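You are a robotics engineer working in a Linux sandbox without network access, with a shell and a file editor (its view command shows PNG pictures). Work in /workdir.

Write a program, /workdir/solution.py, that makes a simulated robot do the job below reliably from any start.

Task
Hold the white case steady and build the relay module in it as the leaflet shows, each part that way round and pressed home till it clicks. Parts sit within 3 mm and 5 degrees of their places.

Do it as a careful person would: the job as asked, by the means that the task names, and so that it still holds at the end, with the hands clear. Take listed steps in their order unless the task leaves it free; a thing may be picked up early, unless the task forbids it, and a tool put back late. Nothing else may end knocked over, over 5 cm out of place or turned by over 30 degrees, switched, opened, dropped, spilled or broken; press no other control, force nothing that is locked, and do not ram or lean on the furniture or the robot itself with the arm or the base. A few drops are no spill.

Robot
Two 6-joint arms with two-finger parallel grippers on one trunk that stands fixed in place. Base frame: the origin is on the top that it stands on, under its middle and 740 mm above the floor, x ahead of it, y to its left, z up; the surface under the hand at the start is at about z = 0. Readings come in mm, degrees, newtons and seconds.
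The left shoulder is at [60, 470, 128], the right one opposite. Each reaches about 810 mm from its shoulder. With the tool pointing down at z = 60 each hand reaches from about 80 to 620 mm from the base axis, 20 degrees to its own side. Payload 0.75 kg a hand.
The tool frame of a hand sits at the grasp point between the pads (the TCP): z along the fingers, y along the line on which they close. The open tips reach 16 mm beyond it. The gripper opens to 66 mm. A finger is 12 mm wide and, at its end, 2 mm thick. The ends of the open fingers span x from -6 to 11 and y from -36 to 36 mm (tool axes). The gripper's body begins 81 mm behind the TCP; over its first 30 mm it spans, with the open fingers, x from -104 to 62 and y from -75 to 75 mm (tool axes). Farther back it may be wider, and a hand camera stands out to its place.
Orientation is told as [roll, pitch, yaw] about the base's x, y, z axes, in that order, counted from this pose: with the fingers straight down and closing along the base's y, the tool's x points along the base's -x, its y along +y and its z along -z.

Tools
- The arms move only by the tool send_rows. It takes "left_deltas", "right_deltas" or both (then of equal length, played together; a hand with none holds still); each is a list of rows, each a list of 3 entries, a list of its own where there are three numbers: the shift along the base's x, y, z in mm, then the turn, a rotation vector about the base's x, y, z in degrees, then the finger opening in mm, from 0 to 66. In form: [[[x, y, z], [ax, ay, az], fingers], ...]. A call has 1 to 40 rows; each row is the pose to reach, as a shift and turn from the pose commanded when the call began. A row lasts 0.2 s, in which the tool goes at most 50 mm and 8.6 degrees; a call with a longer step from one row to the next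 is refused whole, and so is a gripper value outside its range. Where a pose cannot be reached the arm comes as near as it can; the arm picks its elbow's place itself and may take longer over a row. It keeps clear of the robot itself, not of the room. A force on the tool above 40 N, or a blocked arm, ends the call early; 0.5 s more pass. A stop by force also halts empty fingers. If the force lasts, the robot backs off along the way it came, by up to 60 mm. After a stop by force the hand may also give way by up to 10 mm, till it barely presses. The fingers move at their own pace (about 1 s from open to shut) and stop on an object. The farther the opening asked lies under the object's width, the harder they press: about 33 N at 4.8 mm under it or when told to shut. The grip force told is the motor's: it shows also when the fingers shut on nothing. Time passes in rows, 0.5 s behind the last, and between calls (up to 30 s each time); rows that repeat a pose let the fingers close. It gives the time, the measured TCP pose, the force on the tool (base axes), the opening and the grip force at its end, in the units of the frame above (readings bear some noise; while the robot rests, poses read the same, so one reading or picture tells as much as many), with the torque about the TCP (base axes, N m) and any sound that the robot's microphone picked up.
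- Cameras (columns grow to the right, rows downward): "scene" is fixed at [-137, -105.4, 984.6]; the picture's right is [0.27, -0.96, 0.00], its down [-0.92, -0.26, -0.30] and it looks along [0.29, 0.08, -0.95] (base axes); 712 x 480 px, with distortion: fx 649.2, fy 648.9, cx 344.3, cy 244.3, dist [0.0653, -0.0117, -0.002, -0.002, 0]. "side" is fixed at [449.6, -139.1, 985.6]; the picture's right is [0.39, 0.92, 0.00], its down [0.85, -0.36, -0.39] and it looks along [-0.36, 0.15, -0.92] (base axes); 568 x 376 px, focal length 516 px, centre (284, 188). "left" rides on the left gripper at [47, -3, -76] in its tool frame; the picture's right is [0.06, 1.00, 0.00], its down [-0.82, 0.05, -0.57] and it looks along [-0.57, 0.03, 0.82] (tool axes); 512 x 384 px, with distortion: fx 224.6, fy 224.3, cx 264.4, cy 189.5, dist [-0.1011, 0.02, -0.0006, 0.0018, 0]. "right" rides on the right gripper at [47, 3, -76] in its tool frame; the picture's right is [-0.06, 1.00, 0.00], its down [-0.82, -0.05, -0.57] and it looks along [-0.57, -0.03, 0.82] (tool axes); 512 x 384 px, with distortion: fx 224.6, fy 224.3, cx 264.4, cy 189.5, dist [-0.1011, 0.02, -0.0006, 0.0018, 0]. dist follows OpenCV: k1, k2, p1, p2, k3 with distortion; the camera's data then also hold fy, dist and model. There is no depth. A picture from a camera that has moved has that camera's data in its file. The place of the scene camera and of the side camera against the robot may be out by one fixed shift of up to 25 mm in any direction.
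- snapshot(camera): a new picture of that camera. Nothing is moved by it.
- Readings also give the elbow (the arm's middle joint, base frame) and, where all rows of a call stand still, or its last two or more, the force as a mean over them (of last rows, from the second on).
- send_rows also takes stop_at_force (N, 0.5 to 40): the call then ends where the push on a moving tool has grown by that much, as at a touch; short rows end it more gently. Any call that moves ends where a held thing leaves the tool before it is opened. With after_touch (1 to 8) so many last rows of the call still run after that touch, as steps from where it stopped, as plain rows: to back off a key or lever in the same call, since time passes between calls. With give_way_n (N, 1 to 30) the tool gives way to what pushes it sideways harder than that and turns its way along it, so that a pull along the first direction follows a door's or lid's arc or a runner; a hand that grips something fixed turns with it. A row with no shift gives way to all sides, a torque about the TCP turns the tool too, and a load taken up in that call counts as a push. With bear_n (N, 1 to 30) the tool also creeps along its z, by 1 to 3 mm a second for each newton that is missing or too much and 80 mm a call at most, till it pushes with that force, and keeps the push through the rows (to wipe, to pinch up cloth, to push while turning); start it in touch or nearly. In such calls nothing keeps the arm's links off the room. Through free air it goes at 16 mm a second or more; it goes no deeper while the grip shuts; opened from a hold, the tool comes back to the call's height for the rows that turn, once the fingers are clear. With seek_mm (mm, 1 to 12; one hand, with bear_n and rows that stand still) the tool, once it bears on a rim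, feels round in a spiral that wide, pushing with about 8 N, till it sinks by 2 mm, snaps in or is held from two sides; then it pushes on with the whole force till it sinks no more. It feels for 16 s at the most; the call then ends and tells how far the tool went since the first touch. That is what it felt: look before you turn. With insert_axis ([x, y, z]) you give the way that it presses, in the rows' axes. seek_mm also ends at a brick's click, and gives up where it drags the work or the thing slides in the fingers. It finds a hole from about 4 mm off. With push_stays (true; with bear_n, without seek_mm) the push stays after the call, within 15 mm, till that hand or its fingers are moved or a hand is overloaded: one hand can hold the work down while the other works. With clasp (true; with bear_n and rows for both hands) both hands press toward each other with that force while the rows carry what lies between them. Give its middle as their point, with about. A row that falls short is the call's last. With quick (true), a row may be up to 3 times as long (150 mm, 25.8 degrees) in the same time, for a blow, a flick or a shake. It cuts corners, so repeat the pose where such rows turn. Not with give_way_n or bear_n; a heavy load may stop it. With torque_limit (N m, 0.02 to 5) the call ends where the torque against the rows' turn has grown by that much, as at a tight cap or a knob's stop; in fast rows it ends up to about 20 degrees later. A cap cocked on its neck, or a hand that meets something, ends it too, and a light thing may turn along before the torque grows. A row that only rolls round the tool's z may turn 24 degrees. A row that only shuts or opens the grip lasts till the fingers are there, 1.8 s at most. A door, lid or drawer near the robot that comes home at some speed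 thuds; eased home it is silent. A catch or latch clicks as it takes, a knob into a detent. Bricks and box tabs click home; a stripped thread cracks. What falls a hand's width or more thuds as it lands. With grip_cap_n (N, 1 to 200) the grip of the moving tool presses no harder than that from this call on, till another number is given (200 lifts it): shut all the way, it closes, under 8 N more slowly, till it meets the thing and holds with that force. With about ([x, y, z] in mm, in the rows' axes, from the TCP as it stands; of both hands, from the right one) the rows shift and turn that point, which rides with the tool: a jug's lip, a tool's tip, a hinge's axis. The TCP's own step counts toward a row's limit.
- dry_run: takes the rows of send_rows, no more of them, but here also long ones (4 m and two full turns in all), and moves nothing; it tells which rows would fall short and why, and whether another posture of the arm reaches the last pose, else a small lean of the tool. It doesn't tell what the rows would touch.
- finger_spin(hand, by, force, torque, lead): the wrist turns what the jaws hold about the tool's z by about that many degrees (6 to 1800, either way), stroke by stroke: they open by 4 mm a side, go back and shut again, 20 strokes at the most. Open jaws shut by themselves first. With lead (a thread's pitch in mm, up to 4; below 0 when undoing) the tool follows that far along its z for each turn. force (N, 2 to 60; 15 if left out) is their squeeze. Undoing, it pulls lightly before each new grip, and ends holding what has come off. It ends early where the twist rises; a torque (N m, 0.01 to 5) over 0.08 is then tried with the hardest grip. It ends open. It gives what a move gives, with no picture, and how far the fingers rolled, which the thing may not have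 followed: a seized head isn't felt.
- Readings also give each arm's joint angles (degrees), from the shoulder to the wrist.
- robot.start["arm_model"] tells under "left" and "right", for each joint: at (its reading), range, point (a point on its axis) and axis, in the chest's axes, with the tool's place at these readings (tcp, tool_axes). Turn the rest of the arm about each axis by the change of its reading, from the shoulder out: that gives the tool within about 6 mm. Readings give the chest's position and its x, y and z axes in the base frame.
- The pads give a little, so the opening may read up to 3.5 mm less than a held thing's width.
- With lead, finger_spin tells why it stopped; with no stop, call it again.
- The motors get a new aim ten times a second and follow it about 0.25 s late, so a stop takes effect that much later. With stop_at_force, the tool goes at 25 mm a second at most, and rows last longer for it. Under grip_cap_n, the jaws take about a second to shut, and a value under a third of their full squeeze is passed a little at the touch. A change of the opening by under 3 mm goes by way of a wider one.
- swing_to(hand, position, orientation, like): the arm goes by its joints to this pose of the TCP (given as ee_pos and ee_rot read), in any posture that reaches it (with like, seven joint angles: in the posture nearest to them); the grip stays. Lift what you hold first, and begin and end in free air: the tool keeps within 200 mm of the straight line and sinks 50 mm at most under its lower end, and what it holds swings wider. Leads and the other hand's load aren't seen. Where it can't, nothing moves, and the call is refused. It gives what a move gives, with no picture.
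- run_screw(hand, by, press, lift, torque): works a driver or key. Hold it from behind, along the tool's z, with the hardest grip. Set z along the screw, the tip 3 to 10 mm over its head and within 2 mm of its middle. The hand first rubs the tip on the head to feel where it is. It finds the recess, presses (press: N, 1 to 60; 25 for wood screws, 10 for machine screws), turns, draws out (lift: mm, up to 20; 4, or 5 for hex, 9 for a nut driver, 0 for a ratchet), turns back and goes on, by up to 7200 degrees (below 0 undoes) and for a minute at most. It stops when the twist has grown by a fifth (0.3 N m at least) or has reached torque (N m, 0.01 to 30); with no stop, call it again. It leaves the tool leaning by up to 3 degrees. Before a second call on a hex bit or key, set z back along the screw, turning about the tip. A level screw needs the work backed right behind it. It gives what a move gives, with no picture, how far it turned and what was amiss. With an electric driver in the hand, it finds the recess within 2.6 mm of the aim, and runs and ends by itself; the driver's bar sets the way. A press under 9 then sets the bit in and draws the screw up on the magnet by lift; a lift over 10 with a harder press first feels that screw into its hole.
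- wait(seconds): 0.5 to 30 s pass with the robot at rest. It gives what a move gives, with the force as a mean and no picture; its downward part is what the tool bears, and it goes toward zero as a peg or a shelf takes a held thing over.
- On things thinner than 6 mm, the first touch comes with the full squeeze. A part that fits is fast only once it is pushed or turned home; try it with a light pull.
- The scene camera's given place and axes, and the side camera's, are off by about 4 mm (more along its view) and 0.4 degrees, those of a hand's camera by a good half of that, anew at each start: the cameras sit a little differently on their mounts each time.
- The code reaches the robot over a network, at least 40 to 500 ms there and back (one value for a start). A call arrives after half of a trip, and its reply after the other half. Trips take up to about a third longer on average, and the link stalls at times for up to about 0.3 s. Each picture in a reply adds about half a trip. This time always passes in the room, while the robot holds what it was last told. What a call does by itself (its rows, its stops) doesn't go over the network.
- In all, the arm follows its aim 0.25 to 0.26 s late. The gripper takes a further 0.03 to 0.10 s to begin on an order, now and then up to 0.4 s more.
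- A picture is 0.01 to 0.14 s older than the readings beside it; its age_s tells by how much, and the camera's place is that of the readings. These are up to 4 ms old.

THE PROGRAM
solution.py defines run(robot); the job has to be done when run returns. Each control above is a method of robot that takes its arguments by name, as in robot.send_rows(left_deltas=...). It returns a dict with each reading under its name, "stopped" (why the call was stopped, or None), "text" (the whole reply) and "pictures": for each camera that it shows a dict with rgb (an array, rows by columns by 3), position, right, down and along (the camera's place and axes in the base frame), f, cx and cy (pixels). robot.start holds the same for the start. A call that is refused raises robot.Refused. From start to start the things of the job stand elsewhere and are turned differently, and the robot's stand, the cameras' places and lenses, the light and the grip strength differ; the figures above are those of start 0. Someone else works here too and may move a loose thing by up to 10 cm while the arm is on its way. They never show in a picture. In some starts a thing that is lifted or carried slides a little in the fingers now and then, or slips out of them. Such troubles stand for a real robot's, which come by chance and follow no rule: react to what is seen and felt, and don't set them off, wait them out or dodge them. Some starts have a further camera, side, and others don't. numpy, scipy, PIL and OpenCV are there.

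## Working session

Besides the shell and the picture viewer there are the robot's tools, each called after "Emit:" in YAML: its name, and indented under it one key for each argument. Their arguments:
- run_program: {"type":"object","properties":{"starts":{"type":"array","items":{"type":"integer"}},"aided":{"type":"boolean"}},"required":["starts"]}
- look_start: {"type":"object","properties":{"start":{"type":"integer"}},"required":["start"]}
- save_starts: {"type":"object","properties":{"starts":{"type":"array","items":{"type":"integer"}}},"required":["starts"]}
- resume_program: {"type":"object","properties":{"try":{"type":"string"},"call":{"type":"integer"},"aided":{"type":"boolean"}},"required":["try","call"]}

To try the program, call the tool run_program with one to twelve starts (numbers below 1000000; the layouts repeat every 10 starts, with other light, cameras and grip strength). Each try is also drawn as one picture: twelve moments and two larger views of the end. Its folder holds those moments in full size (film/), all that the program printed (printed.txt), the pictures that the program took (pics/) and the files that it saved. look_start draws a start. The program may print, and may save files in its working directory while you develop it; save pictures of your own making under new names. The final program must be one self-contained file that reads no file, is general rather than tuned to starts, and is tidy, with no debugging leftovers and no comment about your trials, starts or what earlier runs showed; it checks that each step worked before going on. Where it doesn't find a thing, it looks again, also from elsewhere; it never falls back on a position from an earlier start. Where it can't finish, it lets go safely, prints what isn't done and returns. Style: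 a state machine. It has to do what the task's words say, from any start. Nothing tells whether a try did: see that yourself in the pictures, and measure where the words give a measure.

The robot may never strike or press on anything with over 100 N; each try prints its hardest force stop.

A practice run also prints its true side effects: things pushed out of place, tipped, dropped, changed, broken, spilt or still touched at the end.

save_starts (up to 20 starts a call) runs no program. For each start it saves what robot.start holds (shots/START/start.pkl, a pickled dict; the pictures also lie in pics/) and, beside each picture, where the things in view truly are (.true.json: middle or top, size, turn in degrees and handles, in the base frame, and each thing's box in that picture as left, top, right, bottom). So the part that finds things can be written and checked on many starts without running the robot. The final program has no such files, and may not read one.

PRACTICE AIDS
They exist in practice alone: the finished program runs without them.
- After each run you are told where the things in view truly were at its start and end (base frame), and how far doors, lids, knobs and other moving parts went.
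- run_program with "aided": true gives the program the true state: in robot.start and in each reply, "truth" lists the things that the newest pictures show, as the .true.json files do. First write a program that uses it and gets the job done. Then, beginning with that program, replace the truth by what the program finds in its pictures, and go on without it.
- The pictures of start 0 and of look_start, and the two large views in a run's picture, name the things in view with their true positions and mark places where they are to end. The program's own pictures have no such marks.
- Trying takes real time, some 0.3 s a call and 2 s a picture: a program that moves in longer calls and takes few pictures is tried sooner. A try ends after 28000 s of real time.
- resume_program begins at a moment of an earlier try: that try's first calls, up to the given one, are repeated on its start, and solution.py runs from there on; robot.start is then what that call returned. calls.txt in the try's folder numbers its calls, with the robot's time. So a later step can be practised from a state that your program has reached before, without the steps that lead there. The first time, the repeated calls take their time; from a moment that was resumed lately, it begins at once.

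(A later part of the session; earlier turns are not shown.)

View /workdir/v/a.png

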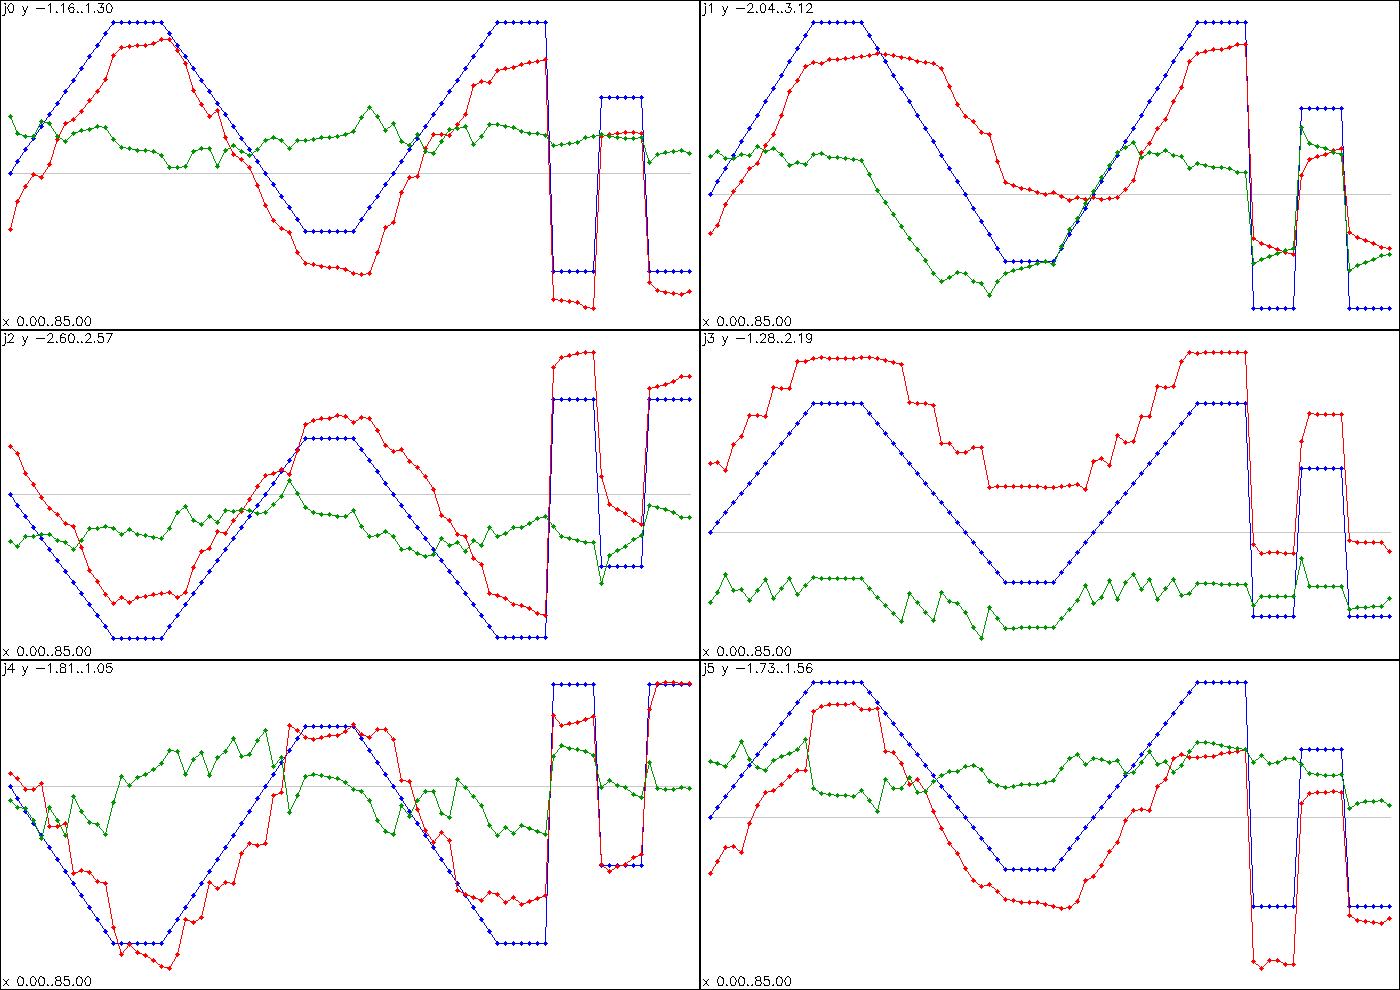

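```bash
cd /workdir; ls -la . src dev; wc -l src/* dev/*.py
```

```text
.:
total 72
drwxr-xr-x  9 agent agent  4096 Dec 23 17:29 .
drwxr-xr-x 22 root  root   4096 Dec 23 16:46 ..
drwxr-xr-x  2 agent agent  4096 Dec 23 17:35 dev
drwxr-xr-x  2 agent agent  4096 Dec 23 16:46 pics
drwxr-xr-x 12 agent agent  4096 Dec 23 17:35 runs
drwxr-xr-x 22 agent agent  4096 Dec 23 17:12 shots
-rw-r--r--  1 agent agent 32160 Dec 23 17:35 solution.py
drwxr-xr-x  2 agent agent  4096 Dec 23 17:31 src
drwxr-xr-x  3 agent agent  4096 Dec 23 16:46 start0
drwxr-xr-x  2 agent agent  4096 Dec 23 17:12 v

dev:
total 60
drwxr-xr-x 2 agent agent 4096 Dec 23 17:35 .
drwxr-xr-x 9 agent agent 4096 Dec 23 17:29 ..
-rw-r--r-- 1 agent agent 1341 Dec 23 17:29 dims.py
-rw-r--r-- 1 agent agent 2809 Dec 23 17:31 e1.py
-rw-r--r-- 1 agent agent  561 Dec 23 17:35 e2.py
-rw-r--r-- 1 agent agent  703 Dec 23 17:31 exp_head.py
-rw-r--r-- 1 agent agent  747 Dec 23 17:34 jl.py
-rw-r--r-- 1 agent agent 1444 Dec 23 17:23 kin0.py
-rw-r--r-- 1 agent agent  314 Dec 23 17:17 ld.py
-rw-r--r-- 1 agent agent 1137 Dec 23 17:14 lib0.py
-rw-r--r-- 1 agent agent  204 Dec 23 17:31 mkexp.sh
-rw-r--r-- 1 agent agent 3698 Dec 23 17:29 models.py
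-rw-r--r-- 1 agent agent  823 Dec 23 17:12 mont.py
-rw-r--r-- 1 agent agent  848 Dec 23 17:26 plot.py
-rw-r--r-- 1 agent agent 1293 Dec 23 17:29 vz.py

src:
total 44
drwxr-xr-x 2 agent agent  4096 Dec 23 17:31 .
drwxr-xr-x 9 agent agent  4096 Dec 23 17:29 ..
-rw-r--r-- 1 agent agent  1729 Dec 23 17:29 a_geom.py
-rw-r--r-- 1 agent agent  5294 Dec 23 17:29 b_solid.py
-rw-r--r-- 1 agent agent 10407 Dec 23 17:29 d_view.py
-rw-r--r-- 1 agent agent  8427 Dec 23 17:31 e_arm.py
   68 src/a_geom.py
  109 src/b_solid.py
  193 src/d_view.py
  180 src/e_arm.py
   17 dev/dims.py
   50 dev/e1.py
   12 dev/e2.py
   15 dev/exp_head.py
   16 dev/jl.py
   29 dev/kin0.py
    8 dev/ld.py
   22 dev/lib0.py
   48 dev/models.py
   15 dev/mont.py
   13 dev/plot.py
   20 dev/vz.py
  815 total
```

```bash
cd /workdir; cat src/a_geom.py src/b_solid.py
```

```text
import cv2
import numpy as np
from scipy.spatial import ConvexHull
from scipy.spatial.transform import Rotation

# ----------------------------------------------------------------------------
# Poses: 4 x 4 matrices in mm; angles in degrees.
# ----------------------------------------------------------------------------


def shift(x=0.0, y=0.0, z=0.0):
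    pose = np.eye(4)
    pose[:3, 3] = x, y, z
    return pose


def turn(x=0.0, y=0.0, z=0.0):
    pose = np.eye(4)
    pose[:3, :3] = cv2.Rodrigues(np.radians([float(x), float(y), float(z)]))[0]
    return pose


def inverse(pose):
    back = np.eye(4)
    back[:3, :3] = pose[:3, :3].T
    back[:3, 3] = -pose[:3, :3].T @ pose[:3, 3]
    return back


def apply(pose, points):
    return np.asarray(points, float) @ pose[:3, :3].T + pose[:3, 3]


def from_twist(twist):
    """The pose of a shift and a rotation vector, given as six numbers."""
    return shift(*twist[:3]) @ turn(*twist[3:])


def to_twist(pose):
    return np.r_[pose[:3, 3], Rotation.from_matrix(pose[:3, :3]).as_rotvec(degrees=True)]


def step_between(start, end):
    """Shift and turn from one pose to another, in the axes they are given in."""
    angles = Rotation.from_matrix(end[:3, :3] @ start[:3, :3].T).as_rotvec(degrees=True)
    return np.r_[end[:3, 3] - start[:3, 3], angles]


def stepped(pose, step):
    return shift(*(pose[:3, 3] + step[:3])) @ turn(*step[3:]) @ shift(*-pose[:3, 3]) @ pose


def yaw_of(pose):
    return np.degrees(np.arctan2(pose[1, 0], pose[0, 0]))


def tilt_of(pose):
    return np.degrees(np.arccos(np.clip(pose[2, 2], -1, 1)))


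def upright(x, y, z, yaw):
    return shift(x, y, z) @ turn(z=yaw)


def norm(vector):
    return float(np.linalg.norm(vector))


# ----------------------------------------------------------------------------
# Solid models: convex pieces with a colour each, which rays can be cast at.
# ----------------------------------------------------------------------------

COLOURS = {
    'table': (122, 154, 178), 'white': (228, 228, 226), 'key': (222, 70, 56),
    'pcb': (44, 106, 62), 'header': (74, 160, 80), 'socket': (60, 58, 62),
    'hole': (30, 30, 32), 'fins': (215, 215, 220), 'hood': (184, 186, 192),
    'band': (44, 96, 186), 'ink': (55, 55, 58), 'tray': (62, 61, 66),
    'orange': (226, 122, 38), 'blue': (44, 86, 180), 'silver': (175, 176, 182),
    'red': (170, 40, 36), 'yellow': (216, 184, 40), 'label': (225, 225, 228),
    'gold': (200, 160, 70), 'black': (48, 47, 52), 'screen': (150, 178, 145),
    'plug': (74, 165, 84), 'screw': (150, 150, 150), 'finger': (30, 31, 33),
}
NAMES = list(COLOURS)
PALETTE = np.array([COLOURS[name] for name in NAMES], np.float32)
SIDE_SHADE = 0.62
MAX_PLANES = 10


def prism(outline, z0, z1, colour):
    """A convex, counter-clockwise outline raised from z0 to z1."""
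    outline = np.array(outline, float)
    after = np.roll(outline, -1, axis=0)
    normals = (after - outline)[:, ::-1] * [1, -1]
    normals /= np.linalg.norm(normals, axis=1, keepdims=True)
    planes = [[0, 0, 1, z1], [0, 0, -1, -z0]]
    planes += [[n[0], n[1], 0, n @ p] for n, p in zip(normals, outline)]
    edges = [[[*p, z1], [*q, z1]] for p, q in zip(outline, after)]
    if z1 - z0 > 0.5:
        edges += [[[*p, z0], [*q, z0]] for p, q in zip(outline, after)]
        edges += [[[*p, z0], [*p, z1]] for p in outline]
    return np.array(planes, float), np.array(edges, float), colour


def box(x0, x1, y0, y1, z0, z1, colour):
    (x0, x1), (y0, y1) = sorted((x0, x1)), sorted((y0, y1))
    return prism([(x0, y0), (x1, y0), (x1, y1), (x0, y1)], z0, z1, colour)


def patch(x0, x1, y0, y1, z, colour):
    return box(x0, x1, y0, y1, z, z + 0.05, colour)


def dot(x, y, radius, z, colour):
    angles = np.radians(np.arange(8) * 45 + 22.5)
    return prism(np.c_[x + radius * np.cos(angles), y + radius * np.sin(angles)], z, z + 0.05, colour)


def hull(points, colour):
    """The convex hull of points; its edges are those between its faces."""
    points = np.array(points, float)
    shape = ConvexHull(points)
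    planes = np.unique((shape.equations * [1, 1, 1, -1]).round(5), axis=0)
    on_plane = np.abs(points @ planes[:, :3].T - planes[:, 3]) < 0.01
    edges = [[points[i], points[j]] for i in shape.vertices for j in shape.vertices
             if i < j and (on_plane[i] & on_plane[j]).sum() >= 2]
    return planes, np.array(edges), colour


class Shape:
    """Convex pieces, with their edges cut into short lengths."""

    def __init__(self, pieces, spacing=5.0):
        self.planes = np.zeros((len(pieces), MAX_PLANES, 4), np.float32)
        self.planes[:, :, 3] = 1
        for k, (planes, _, _) in enumerate(pieces):
            self.planes[k, :len(planes)] = planes
        self.colours = np.array([NAMES.index(colour) for _, _, colour in pieces])
        self.edges = np.concatenate([edges for _, edges, _ in pieces])
        spans = self.edges[:, 1] - self.edges[:, 0]
        counts = np.maximum(1, np.round(np.linalg.norm(spans, axis=1) / spacing)).astype(int)
        self.edge_of = np.repeat(np.arange(len(counts)), counts)
        self.along = np.concatenate([(np.arange(n) + 0.5) / n for n in counts])
        self.points = self.edges[self.edge_of, 0] + spans[self.edge_of] * self.along[:, None]
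        self.halves = (spans / counts[:, None] / 2)[self.edge_of]
        corners = self.edges.reshape(-1, 3)
        self.low, self.high = corners.min(axis=0), corners.max(axis=0)
        self.middle = (self.low + self.high) / 2


def cast(bodies, origin, rays):
    """First hits of rays on (shape, pose) pairs: depth, colour number and normal."""
    depth = np.full(len(rays), np.inf, np.float32)
    colour = np.full(len(rays), NAMES.index('table'))
    normal = np.zeros((len(rays), 3), np.float32)
    for shape, pose in bodies:
        start = apply(inverse(pose), origin).astype(np.float32)
        local = (rays @ pose[:3, :3]).astype(np.float32) + np.float32(1e-9)
        low, high = (shape.low - 0.1 - start) / local, (shape.high + 0.1 - start) / local
        near = np.flatnonzero(np.minimum(low, high).max(axis=1) < np.maximum(low, high).min(axis=1))
        if not len(near):
            continue
        planes = shape.planes.transpose(1, 0, 2)
        slope = planes[:, :, :3] @ local[near].T + np.float32(1e-12)
        reach = (planes[:, :, 3] - planes[:, :, :3] @ start)[:, :, None] / slope
        entries = np.where(slope < 0, reach, -np.inf)
        enter, leave = entries.max(axis=0), np.where(slope > 0, reach, np.inf).min(axis=0)
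        enter = np.where((enter < leave) & (enter > 0), enter, np.inf)
        piece, index = enter.argmin(axis=0), np.arange(len(near))
        closer = enter[piece, index] < depth[near]
        piece, index = piece[closer], index[closer]
        face = entries[:, piece, index].argmax(axis=0)
        depth[near[index]] = enter[piece, index]
        colour[near[index]] = shape.colours[piece]
        normal[near[index]] = shape.planes[piece, face, :3] @ pose[:3, :3].T
    return depth, colour, normal
```

```bash
cd /workdir; cat src/d_view.py src/e_arm.py
```

```text
# ----------------------------------------------------------------------------
# Seeing: fitting a model's edges to a picture gives its pose in the camera.
# ----------------------------------------------------------------------------


class View:
    """One picture with its lens. All model poses in it are in the camera's frame."""

    def __init__(self, picture):
        self.rgb = np.asarray(picture['rgb'], np.float32)
        self.smooth = cv2.GaussianBlur(self.rgb, (0, 0), 0.7)
        self.size = np.array(self.rgb.shape[1::-1])
        self.focal = np.array([picture['f'], picture.get('fy', picture['f'])])
        self.centre = np.array([picture['cx'], picture['cy']]) - PIXEL_ORIGIN
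        self.dist = np.array(picture.get('dist', np.zeros(5)), float)
        axes = np.array([picture['right'], picture['down'], picture['along']], float).T
        self.pose = shift(*picture['position'])
        self.pose[:3, :3] = Rotation.from_matrix(axes).as_matrix()
        self.fingers = []

    def project(self, points):
        depth = np.maximum(points[..., 2], 1.0)
        x, y = points[..., 0] / depth, points[..., 1] / depth
        k1, k2, p1, p2, k3 = self.dist[:5]
        r2 = np.minimum(x * x + y * y, 4.0)
        gain = 1 + r2 * (k1 + r2 * (k2 + r2 * k3))
        u = x * gain + 2 * p1 * x * y + p2 * (r2 + 2 * x * x)
        v = y * gain + 2 * p2 * x * y + p1 * (r2 + 2 * y * y)
        return np.stack([u, v], axis=-1) * self.focal + self.centre

    def inside(self, pixels, margin=2):
        return ((pixels > margin) & (pixels < self.size - 1 - margin)).all(axis=-1)

    def sample(self, pixels):
        flat = pixels.reshape(len(pixels), -1, 2).astype(np.float32)
        found = cv2.remap(self.smooth, flat[..., 0], flat[..., 1], cv2.INTER_LINEAR,
                          borderMode=cv2.BORDER_REPLICATE)
        return found.reshape(*pixels.shape[:-1], 3)


def unit(vectors):
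    return vectors / np.maximum(np.linalg.norm(vectors, axis=-1, keepdims=True), 1e-9)


class Edges:
    """The lengths of edge that a group of bodies should show, and the contrast across each."""

    def __init__(self, view, group, pose, others, up):
        bodies = [(shape, pose @ place) for shape, place in group] + list(others)
        points = np.concatenate([apply(place, shape.points) for shape, place in group])
        halves = np.concatenate([shape.halves @ place[:3, :3].T for shape, place in group])
        seen, half = apply(pose, points), halves @ pose[:3, :3].T
        span = view.project(seen + half) - view.project(seen - half)
        keep = np.flatnonzero(view.inside(view.project(seen), 4) & (seen[:, 2] > 20)
                              & (np.linalg.norm(span, axis=1) > 1.5))
        distance = np.linalg.norm(seen[keep], axis=1)
        keep = keep[cast(bodies + view.fingers, np.zeros(3), unit(seen[keep]))[0] > distance - 0.6]
        rays, across = unit(seen[keep]), unit(np.cross(seen[keep], half[keep]))
        aside = across * 1.3 / view.focal[0]
        _, colour, normal = cast(bodies + view.fingers, np.zeros(3), np.r_[rays + aside, rays - aside])
        level = np.where(normal.any(axis=1), np.abs(normal @ up), 1.0)
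        shade = np.log(PALETTE[colour] * (SIDE_SHADE + (1 - SIDE_SHADE) * level)[:, None] + 15)
        n = len(keep)
        contrast = shade[:n] - shade[n:]
        same = colour[:n] == colour[n:]
        flat = same & (np.abs((normal[:n] * normal[n:]).sum(axis=1)) > 0.9)
        own = NAMES.index('finger') in group[0][0].colours
        at_finger = (colour[:n] == NAMES.index('finger')) | (colour[n:] == NAMES.index('finger'))
        good = ~flat & (~same if own else ~at_finger)
        self.index = keep[good]
        self.points, self.halves = points[self.index], halves[self.index]
        self.across = across[good] @ pose[:3, :3]
        self.contrast, self.same = contrast[good], same[good]
        self.colours = np.c_[colour[:n], colour[n:]][good]
        self.length = np.linalg.norm(span[self.index], axis=1)

    def measure(self, view, pose, reach):
        """Samples the picture across each length: how much each offset looks like that edge."""
        seen, half = apply(pose, self.points), self.halves @ pose[:3, :3].T
        self.pixels = view.project(seen)
        span = (view.project(seen + half) - view.project(seen - half)) / 2
        self.normals = unit(span)[:, ::-1] * [1, -1]
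        towards = view.project(seen + 0.1 * self.across @ pose[:3, :3].T) - self.pixels
        self.normals *= np.sign((towards * self.normals).sum(axis=1))[:, None]
        offsets, taps = np.arange(-reach - 2, reach + 3), np.linspace(-0.75, 0.75, 5)
        grid = (self.pixels[:, None, None] + self.normals[:, None, None] * offsets[:, None, None]
                + span[:, None, None] * taps[:, None])
        profile = view.sample(grid).mean(axis=2)
        rise = profile[:, 2:] - profile[:, :-2]
        relative = rise / ((profile[:, 2:] + profile[:, :-2]) / 2 + 25)
        brightness = self.contrast.mean(axis=1)
        hue = self.contrast - brightness[:, None]
        sure = np.where(self.same, 0.0, np.clip(np.abs(brightness) / 0.5, 0, 1))
        light = relative.mean(axis=2) * np.where(brightness < 0, -1, 1)[:, None]
        wrong_way = np.where(self.same, 0.7, 0.6 - 1.1 * sure)[:, None]
        tint = (relative * unit(hue)[:, None]).sum(axis=2)
        tinted = np.clip(np.linalg.norm(hue, axis=1) / 0.3, 0, 1)[:, None]
        response = (np.where(light > 0, light, -light * wrong_way) * (1 - 0.6 * tinted * (1 - sure[:, None]))
                    + 1.5 * tinted * tint)
        peak = (response[:, 1:-1] > response[:, :-2]) & (response[:, 1:-1] >= response[:, 2:])
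        self.strength = np.clip((response[:, 1:-1] - 0.02) / 0.12, 0, 1)
        self.strength *= view.inside(grid[:, 2:-2, 2], 1)
        rival = cv2.dilate(response.astype(np.float32), np.ones((1, 9), np.uint8))[:, 1:-1]
        self.peaks = self.strength * peak * np.clip(response[:, 1:-1] / np.maximum(rival, 1e-6), 0, 1)
        steep = np.linalg.norm(rise, axis=2)
        self.spots = offsets[2:-2] + summit(response)
        near = np.abs(summit(steep, 1.5))
        self.spots = np.where(near < 1.3, offsets[2:-2] + summit(steep, 1.5), self.spots)
        self.reach = reach

    def offsets(self, view, pose):
        return ((view.project(apply(pose, self.points)) - self.pixels) * self.normals).sum(axis=1)

    def slopes(self, view, pose, pivot):
        """Change of each offset with a twist of the group about a frame of its own."""
        base = self.offsets(view, pose)
        nudged = [pose @ pivot @ from_twist(0.01 * axis) @ inverse(pivot) for axis in np.eye(6)]
        return base, np.stack([self.offsets(view, p) - base for p in nudged], axis=1) / 0.01

    def match(self, offsets, blur):
        """For each length, the residual to the edges found near it, and a weight."""
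        gaps = self.spots - offsets[:, None]
        odds = self.peaks * np.exp(-0.5 * (gaps / blur) ** 2)
        total = odds.sum(axis=1)
        return (odds * gaps).sum(axis=1) / (total + 1e-9), total / (total + 0.25)


def summit(values, limit=0.5):
    """Sub-sample place of the top of a parabola through each three neighbours."""
    bend = 2 * values[:, 1:-1] - values[:, :-2] - values[:, 2:]
    place = 0.5 * (values[:, 2:] - values[:, :-2]) / np.maximum(bend, 1e-6)
    return np.where(bend > 0, np.clip(place, -limit, limit), limit)


class Fit:
    def __init__(self, pose, support=0.0, count=0, spread=None, edges=None):
        self.pose, self.support, self.count, self.edges = pose, support, count, edges
        self.spread = np.full(6, np.inf) if spread is None else spread


def fit(view, group, guess, doubt, others=(), pivot=None, up=None, reach=10):
    """Refines the pose of a rigid group of bodies in the camera's frame.

    doubt: how far off the guess may be (mm and degrees, in the pivot's axes).
    """
    pivot = shift(*group[0][0].middle) if pivot is None else pivot
    up = guess[:3, 2] if up is None else up
    doubt, twist = np.array(doubt, float), np.zeros(6)

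    def posed(values):
        return guess @ pivot @ from_twist(values) @ inverse(pivot)

    rounds = ((reach, (2.5, 1.8, 1.4)), (5, (1.4, 1.1, 0.9)), (3, (0.9, 0.8, 0.8)))
    for number, (span, blurs) in enumerate(rounds):
        if number < 2:
            edges = Edges(view, group, posed(twist), others, up)
            if len(edges.points) < 8:
                return Fit(guess)
            worth = np.clip(edges.length / 8, 0.3, 1) * np.where(edges.same, 0.5, 1)
        edges.measure(view, posed(twist), span)
        if number == 0 and reach > 4:
            twist = best_start(edges, edges.slopes(view, guess, pivot)[1], doubt, worth)
        for blur in blurs:
            offsets, slopes = edges.slopes(view, posed(twist), pivot)
            residual, weight = edges.match(offsets, blur)
            weighted = slopes.T * (weight * worth / EDGE_NOISE ** 2)
            information = weighted @ slopes + np.diag(doubt ** -2.0)
            twist = twist + np.linalg.solve(information, weighted @ residual - twist / doubt ** 2)
    edges.residual, edges.weight = edges.match(edges.offsets(view, posed(twist)), 0.8)
    support = float((edges.weight * worth).sum() / worth.sum() / 0.8)
    spread = np.sqrt(np.diag(np.linalg.inv(information)))
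    return Fit(posed(twist), support, len(worth), spread, edges)


def best_start(edges, slopes, doubt, worth):
    """The twist that lays most edges on the picture's, by sampling ever nearer the best ones."""
    random = np.random.default_rng(0)
    rows = np.arange(len(worth))[:, None]
    field = np.pad(edges.peaks, ((0, 0), (1, 1))).astype(np.float32)
    best, scale = np.zeros((1, 6)), 1.0
    for count, width in ((2500, 1.6), (900, 1.3), (500, 1.0)):
        trials = np.r_[best, best[random.integers(len(best), size=count)]
                       + random.normal(size=(count, 6)) * doubt * scale]
        soft = np.minimum(cv2.GaussianBlur(field, (9, 1), width) * 2.5 * width, 1) * worth[:, None]
        soft[:, [0, -1]] = 0
        columns = np.clip(np.rint(slopes @ trials.T).astype(int) + edges.reach + 1, 0, field.shape[1] - 1)
        score = soft[rows, columns].sum(axis=0) / worth.sum() - 0.004 * ((trials / doubt) ** 2).sum(axis=1)
        best, scale = trials[np.argsort(-score)[:12]], scale * 0.35
    return best[0]


PIXEL_ORIGIN = 0.0
EDGE_NOISE = 1.0
# ----------------------------------------------------------------------------
# Arms: kinematics, and moves that allow for the joints' friction.
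# ----------------------------------------------------------------------------

HANDS = ('left', 'right')
FINGERS_DOWN = np.diag([-1.0, 1.0, -1.0, 1.0])
UPPER_ARM, FOREARM, WRIST_TO_TCP = np.array([59.55, 0.0, 300.0]), 300.0, 199.7
JOINT_LOW = np.array([-175.0, -104.0, 2.0, -175.0, -105.0, -175.0])
JOINT_HIGH = np.array([175.0, 70.0, 178.0, 175.0, 126.0, 175.0])
STIFFNESS = np.array([0.75, 4.6, 3.96, 0.18, 0.65, 0.18])  # N m a degree
OPEN = 66.0


def mirror(hand):
    return 1.0 if hand == 'right' else -1.0


def links(hand, joints):
    """Frames of the upper arm, the forearm, the wrist and the TCP."""
    sign = mirror(hand)
    upper = shift(60, -470 * sign, 128) @ turn(z=sign * joints[0]) @ turn(y=joints[1])
    fore = upper @ shift(*UPPER_ARM) @ turn(y=joints[2] - 90)
    wrist = fore @ shift(FOREARM) @ turn(x=sign * joints[3]) @ turn(y=joints[4])
    return upper, fore, wrist, wrist @ turn(x=sign * joints[5]) @ shift(WRIST_TO_TCP) @ turn(y=90)


def tcp_at(hand, joints):
    return links(hand, joints)[3]


def joints_for(hand, pose):
    """Joint angles for a TCP pose, elbow up; None if it is out of the arm's length."""
    sign = mirror(hand)
    wrist = pose[:3, 3] - WRIST_TO_TCP * pose[:3, 2] - [60, -470 * sign, 128]
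    upper, reach = norm(UPPER_ARM), norm(wrist)
    if not 20 < reach < upper + FOREARM - 0.1:
        return None
    offset = np.arctan2(UPPER_ARM[0], UPPER_ARM[2])
    at_shoulder = np.arccos((upper ** 2 + reach ** 2 - FOREARM ** 2) / (2 * upper * reach))
    at_elbow = np.arccos((upper ** 2 + FOREARM ** 2 - reach ** 2) / (2 * upper * FOREARM))
    pan, lean, bend = np.degrees([np.arctan2(wrist[1], wrist[0]),
                                  np.arctan2(norm(wrist[:2]), wrist[2]) - at_shoulder - offset,
                                  np.pi - at_elbow + offset])
    rest = (inverse(turn(z=pan) @ turn(y=lean + bend - 90)) @ pose @ turn(y=-90))[:3, :3]
    roll, pitch, spin = np.degrees([np.arctan2(rest[1, 0], -rest[2, 0]),
                                    np.arccos(np.clip(rest[0, 0], -1, 1)),
                                    np.arctan2(rest[0, 1], rest[0, 2])])
    return np.array([sign * pan, lean, bend, sign * roll, pitch, sign * spin])


def jacobian(hand, joints):
    """TCP shift (mm) and turn (degrees) for a degree of each joint."""
    here = tcp_at(hand, joints)
    return np.stack([step_between(here, tcp_at(hand, joints + 0.01 * axis)) / 0.01
                     for axis in np.eye(6)], axis=1)


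def pointing(position, yaw=0.0, pitch=0.0, roll=0.0):
    """A TCP pose with the fingers down, then leant in its own axes."""
    return shift(*position) @ turn(z=yaw) @ FINGERS_DOWN @ turn(y=pitch) @ turn(x=roll)


class Arm:
    """One arm. Each joint sticks until its aim is beyond a band round where it stands."""

    def __init__(self, hand, link):
        self.hand, self.link = hand, link
        self.opening = OPEN
        self.read(link.reply)
        self.aim = self.pose.copy()
        self.band_middle = np.zeros(6)

    def read(self, reply):
        self.pose = shift(*reply[self.hand + '_ee_pos'])
        self.pose[:3, :3] = Rotation.from_euler('xyz', reply[self.hand + '_ee_rot'], degrees=True).as_matrix()
        self.pose = self.pose @ FINGERS_DOWN
        told = np.delete(np.array(reply[self.hand + '_joint angles'], float), 2)
        solved = joints_for(self.hand, self.pose)
        self.joints = solved if solved is not None and np.abs(solved - told).max() < 1 else told
        self.gap = reply[self.hand + '_opening']
        self.force = np.array(reply[self.hand + '_contact_force'])

    def band(self):
        """Half the friction band of each joint; the shoulder's grows with the arm's reach."""
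        _, fore, wrist, _ = links(self.hand, self.joints)
        shoulder = np.array([60, -470 * mirror(self.hand)])
        reach = (norm(fore[:2, 3] - shoulder) + norm(wrist[:2, 3] - shoulder)) / 600
        return np.array([0.17, 0.55 + 0.62 * reach, 0.48, 0.2, 0.2, 0.15])

    def lead(self):
        """How far each joint's aim is ahead of it."""
        aimed = joints_for(self.hand, self.aim)
        return self.band_middle.copy() if aimed is None else aimed - self.joints

    def play(self, poses, opening=None, free=True, **options):
        """Sends the aim through poses, one a row."""
        if opening is not None:
            self.opening = float(opening)
        before = self.joints
        steps = [step_between(self.aim, pose) for pose in poses]
        rows = [[s[:3].tolist(), s[3:].tolist(), self.opening] for s in steps]
        self.aim = poses[-1]
        reply = self.link.call('send_rows', **{self.hand + '_deltas': rows}, **options)
        if free and not reply['stopped']:
            lead, band, moved = self.lead(), self.band(), self.joints - before
            sliding = np.abs(moved) > 0.25
            self.band_middle = np.where(sliding, lead - np.sign(moved) * band,
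                                        np.clip(self.band_middle, lead - band, lead + band))
        return reply

    def aim_at(self, joints, speed=8.0, **options):
        """Takes the aim to these joint angles in short, even rows."""
        step = step_between(self.aim, tcp_at(self.hand, joints))
        count = int(np.ceil(max(norm(step[:3]) / speed, norm(step[3:]) / 3, 1)))
        return self.play([stepped(self.aim, step * k / count) for k in range(1, count + 1)], **options)

    def aim_for(self, goal):
        """Joint aims that just draw each joint to the goal."""
        wanted = joints_for(self.hand, goal)
        error = wanted - self.joints
        pull = np.clip(error / np.array([0.03, 0.08, 0.06, 0.12, 0.12, 0.2]), -1, 1)
        return wanted + self.band_middle + pull * self.band()

    def settle(self, goal, tolerance=0.5, tries=5):
        """Brings the read pose to a goal nearby."""
        for _ in range(tries):
            error = step_between(self.pose, goal)
            if max(norm(error[:2]), abs(error[2]) / 2, norm(error[3:]) / 1.0) < tolerance:
                return True
            self.aim_at(self.aim_for(goal))
        return False

    def line(self, goal):
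        """Poses along a straight way of the TCP, turning as the joints would."""
        wanted = joints_for(self.hand, goal)
        count = int(max(norm(goal[:3, 3] - self.pose[:3, 3]) / 4, np.abs(wanted - self.joints).max(), 1)) + 1
        poses = []
        for share in np.arange(1, count + 1) / count:
            pose = tcp_at(self.hand, self.joints + share * (wanted - self.joints))
            pose[:3, 3] = self.pose[:3, 3] + share * (goal[:3, 3] - self.pose[:3, 3])
            poses.append(pose)
        return poses

    def follow(self, poses, opening=None, speed=28.0):
        """Runs along closely spaced poses, easing in and out."""
        final = tcp_at(self.hand, self.aim_for(poses[-1]))
        first_lead, last_lead = step_between(self.pose, self.aim), step_between(poses[-1], final)
        aims = [stepped(pose, first_lead + (last_lead - first_lead) * (k + 1) / len(poses))
                for k, pose in enumerate(poses)]
        steps = [step_between(a, b) for a, b in zip([self.aim] + aims, aims)]
        cost = np.cumsum([max(norm(s[:3]) / speed, norm(s[3:]) / 6.0, 1e-6) for s in steps])
        rows, done = [], 0.0
        while done < cost[-1] - 1e-6:
            done += min(1.0, 0.4 + 0.6 * done, 0.25 + 0.5 * (cost[-1] - done))
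            rows.append(aims[min(np.searchsorted(cost, done), len(aims) - 1)])
        for first in range(0, len(rows), 24):
            reply = self.play(rows[first:first + 24], opening)
            if reply['stopped']:
                break
        return reply


class Link:
    """The robot's controls, keeping both arms' readings up to date."""

    def __init__(self, robot):
        self.robot, self.reply = robot, robot.start
        self.arms = {hand: Arm(hand, self) for hand in HANDS}

    def call(self, control, **arguments):
        reply = getattr(self.robot, control)(**arguments)
        if 'left_ee_pos' in reply:
            self.reply = reply
            for arm in self.arms.values():
                arm.read(reply)
                if 'commanded pose is now the measured' in reply['text']:
                    arm.aim = arm.pose.copy()
        return reply
```

```bash
cd /workdir; cat dev/dims.py dev/models.py dev/vz.py dev/ld.py dev/exp_head.py dev/mkexp.sh dev/mont.py
```

```text
D=dict(
 pcb_t=1.6,pcb_x=76.5,pcb_y=42.5,cham=11.,
 s_z=9.6,sl0=-72.5,sl1=-2.,sl_y=16.,rp0=-62.7,rpp=17.1,rp_w=4.85,rp_l=11.3,
 sr0=18.,sr1=71.5,sr_y=17.5,c_x=28.,c_w=5.9,c_l=13.3,r_x=47.3,r_w=2.6,r_l=14.,f_x=64.2,f_w=3.6,f_l=8.,p_z=3.,
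 hs_x=7.5,hs_w=7.,hs_y=20.,hs_z=32.,hs_c=2.,fin=1.6,
 h_x0=-36.,h_x1=36.,h_w=13.5,h_y0=29.,h_y1=42.5,h_z=15.,hp_w=10.,hp_z0=4.,hp_z1=12.,hp_y=34.,
 case_x=80.,case_y=46.,in_x=77.,in_y=43.,ear_x=102.,ear_y=12.,floor=2.,rib_z=6.,rib_x=71.,rib_y=3.,led_y0=37.,led_y1=43.,led_x=77.,key=10.,hole_x=91.,hole_r=3.,
 hood_x=76.5,hood_y=28.,hood_z=48.,b0=-72.,b1=-55.5,v0=-45.,v1=-8.6,vy=0.,vp=4.,vw=.8,w0=20.8,w1=53.5,wy=10.,wz=42.,
 tray_x=100.,tray_y=52.,tray_z=12.,
 rel_w=6.35,rel_l=14.5,rel_h=32.,rel_f=7.,rel_fw=4.5,rel_fl=11.,
 con_w=8.,con_l=16.,con_h=29.,con_f=7.,con_fw=5.5,con_fl=13.,con_lw=5.5,con_ll=13.,
 rad_w=6.5,rad_l=16.,rad_h=33.,rad_f=7.,rad_fw=2.2,rad_fl=13.5,rad_lw=5.,rad_l0=-15.,rad_l1=4.,rad_d=10.,rad_r=3.,
 fus_w=6.,fus_l=11.,fus_h=28.,fus_f=7.,fus_fw=3.2,fus_fl=7.6,
 dis_x=26.,dis_y=19.,dis_h=19.,dis_f=7.,dis_fx=16.,dis_fy=9.5,sc_x=21.,sc_y0=-3.,sc_y1=15.,bt_x=14.,bt_y=-11.,bt_r=3.5,
 pl_w=11.,pl_h=13.,pl_b=-13.,pl_m=5.,pl_n=13.,pl_nw=9.5,pl_z0=2.5,pl_z1=10.5,pl_sy=-7.,pl_sp=5.,pl_sr=1.7,
 t_r0=-72.,t_rp=48.,t_ry=30.,t_my=-30.,t_rad=-75.,t_con=-31.,t_fus=7.,t_dis=67.,t_z=5.,
)
def pocket_block(x0,x1,hy,z0,z1,zf,pockets,colour,floor=None):
    out=[];x=x0
    for cx,w,l in pockets:
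        out+=[box(x,cx-w,-hy,hy,z0,z1,colour),box(cx-w,cx+w,l,hy,z0,z1,colour),box(cx-w,cx+w,-hy,-l,z0,z1,colour),box(cx-w,cx+w,-l,l,z0,zf,floor or colour)];x=cx+w
    return out+[box(x,x1,-hy,hy,z0,z1,colour)]
def pieces(name,D):
    class d:pass
    d.__dict__;d=type('d',(),D)
    if name=='board':
        X,Y,c,t=d.pcb_x,d.pcb_y,d.cham,d.pcb_t
        P=[prism([(-X,-Y),(X,-Y),(X,Y),(-X+c,Y),(-X,Y-c)],0,t,'pcb')]
        P+=pocket_block(d.sl0,d.sl1,d.sl_y,t,d.s_z,d.p_z,[(d.rp0+k*d.rpp,d.rp_w,d.rp_l) for k in range(4)],'socket')
        P+=pocket_block(d.sr0,d.sr1,d.sr_y,t,d.s_z,d.p_z,[(d.c_x,d.c_w,d.c_l),(d.r_x,d.r_w,d.r_l),(d.f_x,d.f_w,d.f_l)],'socket')
        P+=[box(d.hs_x-d.hs_c,d.hs_x+d.hs_c,-d.hs_y,d.hs_y,t,d.hs_z,'fins')]
        for y in np.linspace(-d.hs_y+d.fin/2,d.hs_y-d.fin/2,8):P+=[box(d.hs_x-d.hs_w,d.hs_x+d.hs_w,y-d.fin/2,y+d.fin/2,t,d.hs_z,'fins')]
        for x in (d.h_x0,d.h_x1):
            for s in (-1,1):
                P+=[box(x-d.h_w,x+d.h_w,s*d.h_y0,s*d.hp_y,t,d.h_z,'header'),
                    box(x-d.h_w,x+d.h_w,s*d.hp_y,s*d.h_y1,d.hp_z1,d.h_z,'header'),box(x-d.h_w,x+d.h_w,s*d.hp_y,s*d.h_y1,t,d.hp_z0,'header'),
                    box(x-d.h_w,x-d.hp_w,s*d.hp_y,s*d.h_y1,d.hp_z0,d.hp_z1,'header'),box(x+d.h_w,x+d.hp_w,s*d.hp_y,s*d.h_y1,d.hp_z0,d.hp_z1,'header')]
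        return P
    if name=='case':
        X,Y,x,y=d.case_x,d.case_y,d.in_x,d.in_y
        P=[box(-x,x,-y,y,0,d.floor,'white'),box(-d.rib_x,d.rib_x,-d.rib_y,d.rib_y,d.floor,d.rib_z,'white')]
        for s in(-1,1):
            P+=[box(-X,X,s*y,s*Y,0,14,'white'),box(s*x,s*X,-y,y,0,14,'white'),box(s*X,s*d.ear_x,-d.ear_y,d.ear_y,0,14,'white'),dot(s*d.hole_x,0,d.hole_r,14,'hole'),box(-d.led_x,d.led_x,s*d.led_y0,s*d.led_y1,d.floor,d.rib_z,'white')]
        return P+[prism([(-x,y),(-x,y-d.key),(-x+d.key,y)],d.floor,14,'key')]
    if name=='hood':
        X,Y,Z=d.hood_x,d.hood_y,d.hood_z
        P=pocket_block(-X,X,Y,0,Z,d.wz,[((d.w0+d.w1)/2,(d.w1-d.w0)/2,d.wy)],'hood')
        return P+[patch(d.b0,d.b1,-Y+.1,Y-.1,Z,'band')]+[patch(d.v0,d.v1,d.vy+k*d.vp-d.vw,d.vy+k*d.vp+d.vw,Z,'ink') for k in range(6)]
    if name=='tray':return [box(-d.tray_x,d.tray_x,-d.tray_y,d.tray_y,0,d.tray_z,'tray')]
    def part(k,c):
        g=lambda n:D[k+'_'+n]
        return [box(-g('w'),g('w'),-g('l'),g('l'),g('f'),g('h'),c),box(-g('fw'),g('fw'),-g('fl'),g('fl'),0,g('f'),c)]
    if name in('orange','blue'):return part('rel',name)
    if name=='fuse':return part('fus','yellow')
    if name=='converter':return part('con','silver')+[patch(-d.con_lw,d.con_lw,-d.con_ll,d.con_ll,d.con_h,'label')]
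    if name=='radio':return part('rad','red')+[patch(-d.rad_lw,d.rad_lw,d.rad_l0,d.rad_l1,d.rad_h,'label'),dot(0,d.rad_d,d.rad_r,d.rad_h+.5,'gold')]
    if name=='display':
        return [box(-d.dis_x,d.dis_x,-d.dis_y,d.dis_y,d.dis_f,d.dis_h,'black'),box(-d.dis_fx,d.dis_fx,-d.dis_fy,d.dis_fy,0,d.dis_f,'black'),patch(-d.sc_x,d.sc_x,d.sc_y0,d.sc_y1,d.dis_h,'screen')]+[dot(k*d.bt_x,d.bt_y,d.bt_r,d.dis_h+.5,'label') for k in(-1,0,1)]
    if name=='plug':
        return [box(-d.pl_w,d.pl_w,d.pl_b,d.pl_m,0,d.pl_h,'plug'),box(-d.pl_nw,d.pl_nw,d.pl_m,d.pl_n,d.pl_z0,d.pl_z1,'plug')]+[dot(k*d.pl_sp,d.pl_sy,d.pl_sr,d.pl_h,'screw') for k in(-1.5,-.5,.5,1.5)]
def layout(name,D):
    d=type('d',(),D)
    if name=='kit':
        return [('tray',shift())]+[(c,shift(d.t_r0+k*d.t_rp,d.t_ry,d.t_z)) for k,c in enumerate(('orange','blue','blue','orange'))]+[(n,shift(x,d.t_my,d.t_z)) for n,x in(('radio',d.t_rad),('converter',d.t_con),('fuse',d.t_fus),('display',d.t_dis))]
    return [(name,shift())]
import os,sys,json,time
from ld import *
for f in ('src/a_geom.py','src/b_solid.py','src/d_view.py','dev/dims.py','dev/models.py'):exec(open('/workdir/'+f).read())
if os.path.exists('/workdir/dev/dims.json'):D.update(json.load(open('/workdir/dev/dims.json')))
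np.set_printoptions(precision=2,suppress=True,linewidth=170)
def group(name,D=D):return [(Shape(pieces(n,D),5 if n in('board','case','hood','tray') else 3.5),T) for n,T in layout(name,D)]
def overlay(view,fits,sc=2,crop=True,gamma=.75):
    o=cv2.resize((255*(view.rgb[...,::-1]/255)**gamma).astype(np.uint8),None,fx=sc,fy=sc,interpolation=cv2.INTER_CUBIC);al=[]
    for f in fits:
        e=f.edges
        if e is None:continue
        a=view.project(apply(f.pose,e.points-e.halves*.5));b=view.project(apply(f.pose,e.points+e.halves*.5));al.append(a)
        for p,q,w in zip(a,b,e.weight):
            cv2.line(o,tuple(np.round(((p+.5)*sc-.5)*16).astype(int)),tuple(np.round(((q+.5)*sc-.5)*16).astype(int)),(0,255,255) if w>.45 else (0,0,255),1,cv2.LINE_AA,4)
    if crop and al:
        a=np.concatenate(al);lo=np.maximum(a.min(0)-12,0)*sc;hi=(a.max(0)+12)*sc;o=o[int(lo[1]):int(hi[1]),int(lo[0]):int(hi[0])]
    return o
def truth_pose(t):
    n=t['name'];c=t['centre']
    return upright(c[0],c[1],t['foot_top_z'][0],t['yaw'])
import pickle,glob,sys,cv2,numpy as np
from mont import mont
def load(run):
    d=glob.glob(f'/workdir/runs/{run:03d}_*')[0] if isinstance(run,int) else run
    return pickle.load(open(d+'/log.pkl','rb'))
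def pic(l,i): 
    return list(l[i][2]['pictures'].values())[0]
def bgr(p): return p['rgb'][...,::-1].copy()
import pickle,time,json
np.set_printoptions(precision=2,suppress=True,linewidth=170)
class Rec:
    def __init__(s,r):s.r=r;s.start=r.start;s.log=[];s.Refused=r.Refused;s.notes=[]
    def __getattr__(s,n):
        def f(**k):
            r=getattr(s.r,n)(**k);s.log.append((n,k,r));return r
        return f
    def save(s):pickle.dump((s.start,s.log),open('log.pkl','wb'));pickle.dump(s.notes,open('notes.pkl','wb'))
def group(name):return [(Shape(pieces(n,D),5 if n in('board','case','hood','tray') else 3.5),T) for n,T in layout(name,D)]
def truth_pose(t):return upright(t['centre'][0],t['centre'][1],t['foot_top_z'][0],t['yaw'])
def run(robot):
    r=Rec(robot)
    try:main(r)
    finally:r.save()
cd /workdir; (cat src/a_geom.py src/b_solid.py src/d_view.py src/e_arm.py dev/dims.py; [ -f dev/dims.json ] && echo "D.update($(cat dev/dims.json))"; cat dev/models.py dev/exp_head.py "$@") > solution.py
import sys,cv2,numpy as np
def mont(ims,cols,sc=1.0,labels=None):
    ims=[cv2.resize(i,None,fx=sc,fy=sc,interpolation=cv2.INTER_CUBIC if sc>1 else cv2.INTER_AREA) if sc!=1 else i.copy() for i in ims]
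    h=max(i.shape[0] for i in ims);w=max(i.shape[1] for i in ims)
    rows=(len(ims)+cols-1)//cols
    o=np.zeros((rows*h,cols*w,3),np.uint8)
    for k,i in enumerate(ims):
        if i.ndim==2:i=cv2.cvtColor(i,cv2.COLOR_GRAY2BGR)
        if labels: cv2.putText(i,str(labels[k]),(4,16),0,0.55,(0,255,255),1,cv2.LINE_AA)
        o[k//cols*h:k//cols*h+i.shape[0],k%cols*w:k%cols*w+i.shape[1]]=i
    return o
if __name__=='__main__':
    out,cols,sc=sys.argv[1],int(sys.argv[2]),float(sys.argv[3])
    fs=sys.argv[4:]
    cv2.imwrite(out,mont([cv2.imread(f) for f in fs],cols,sc,[f.replace('pics/','')[-24:-4] for f in fs]))
```

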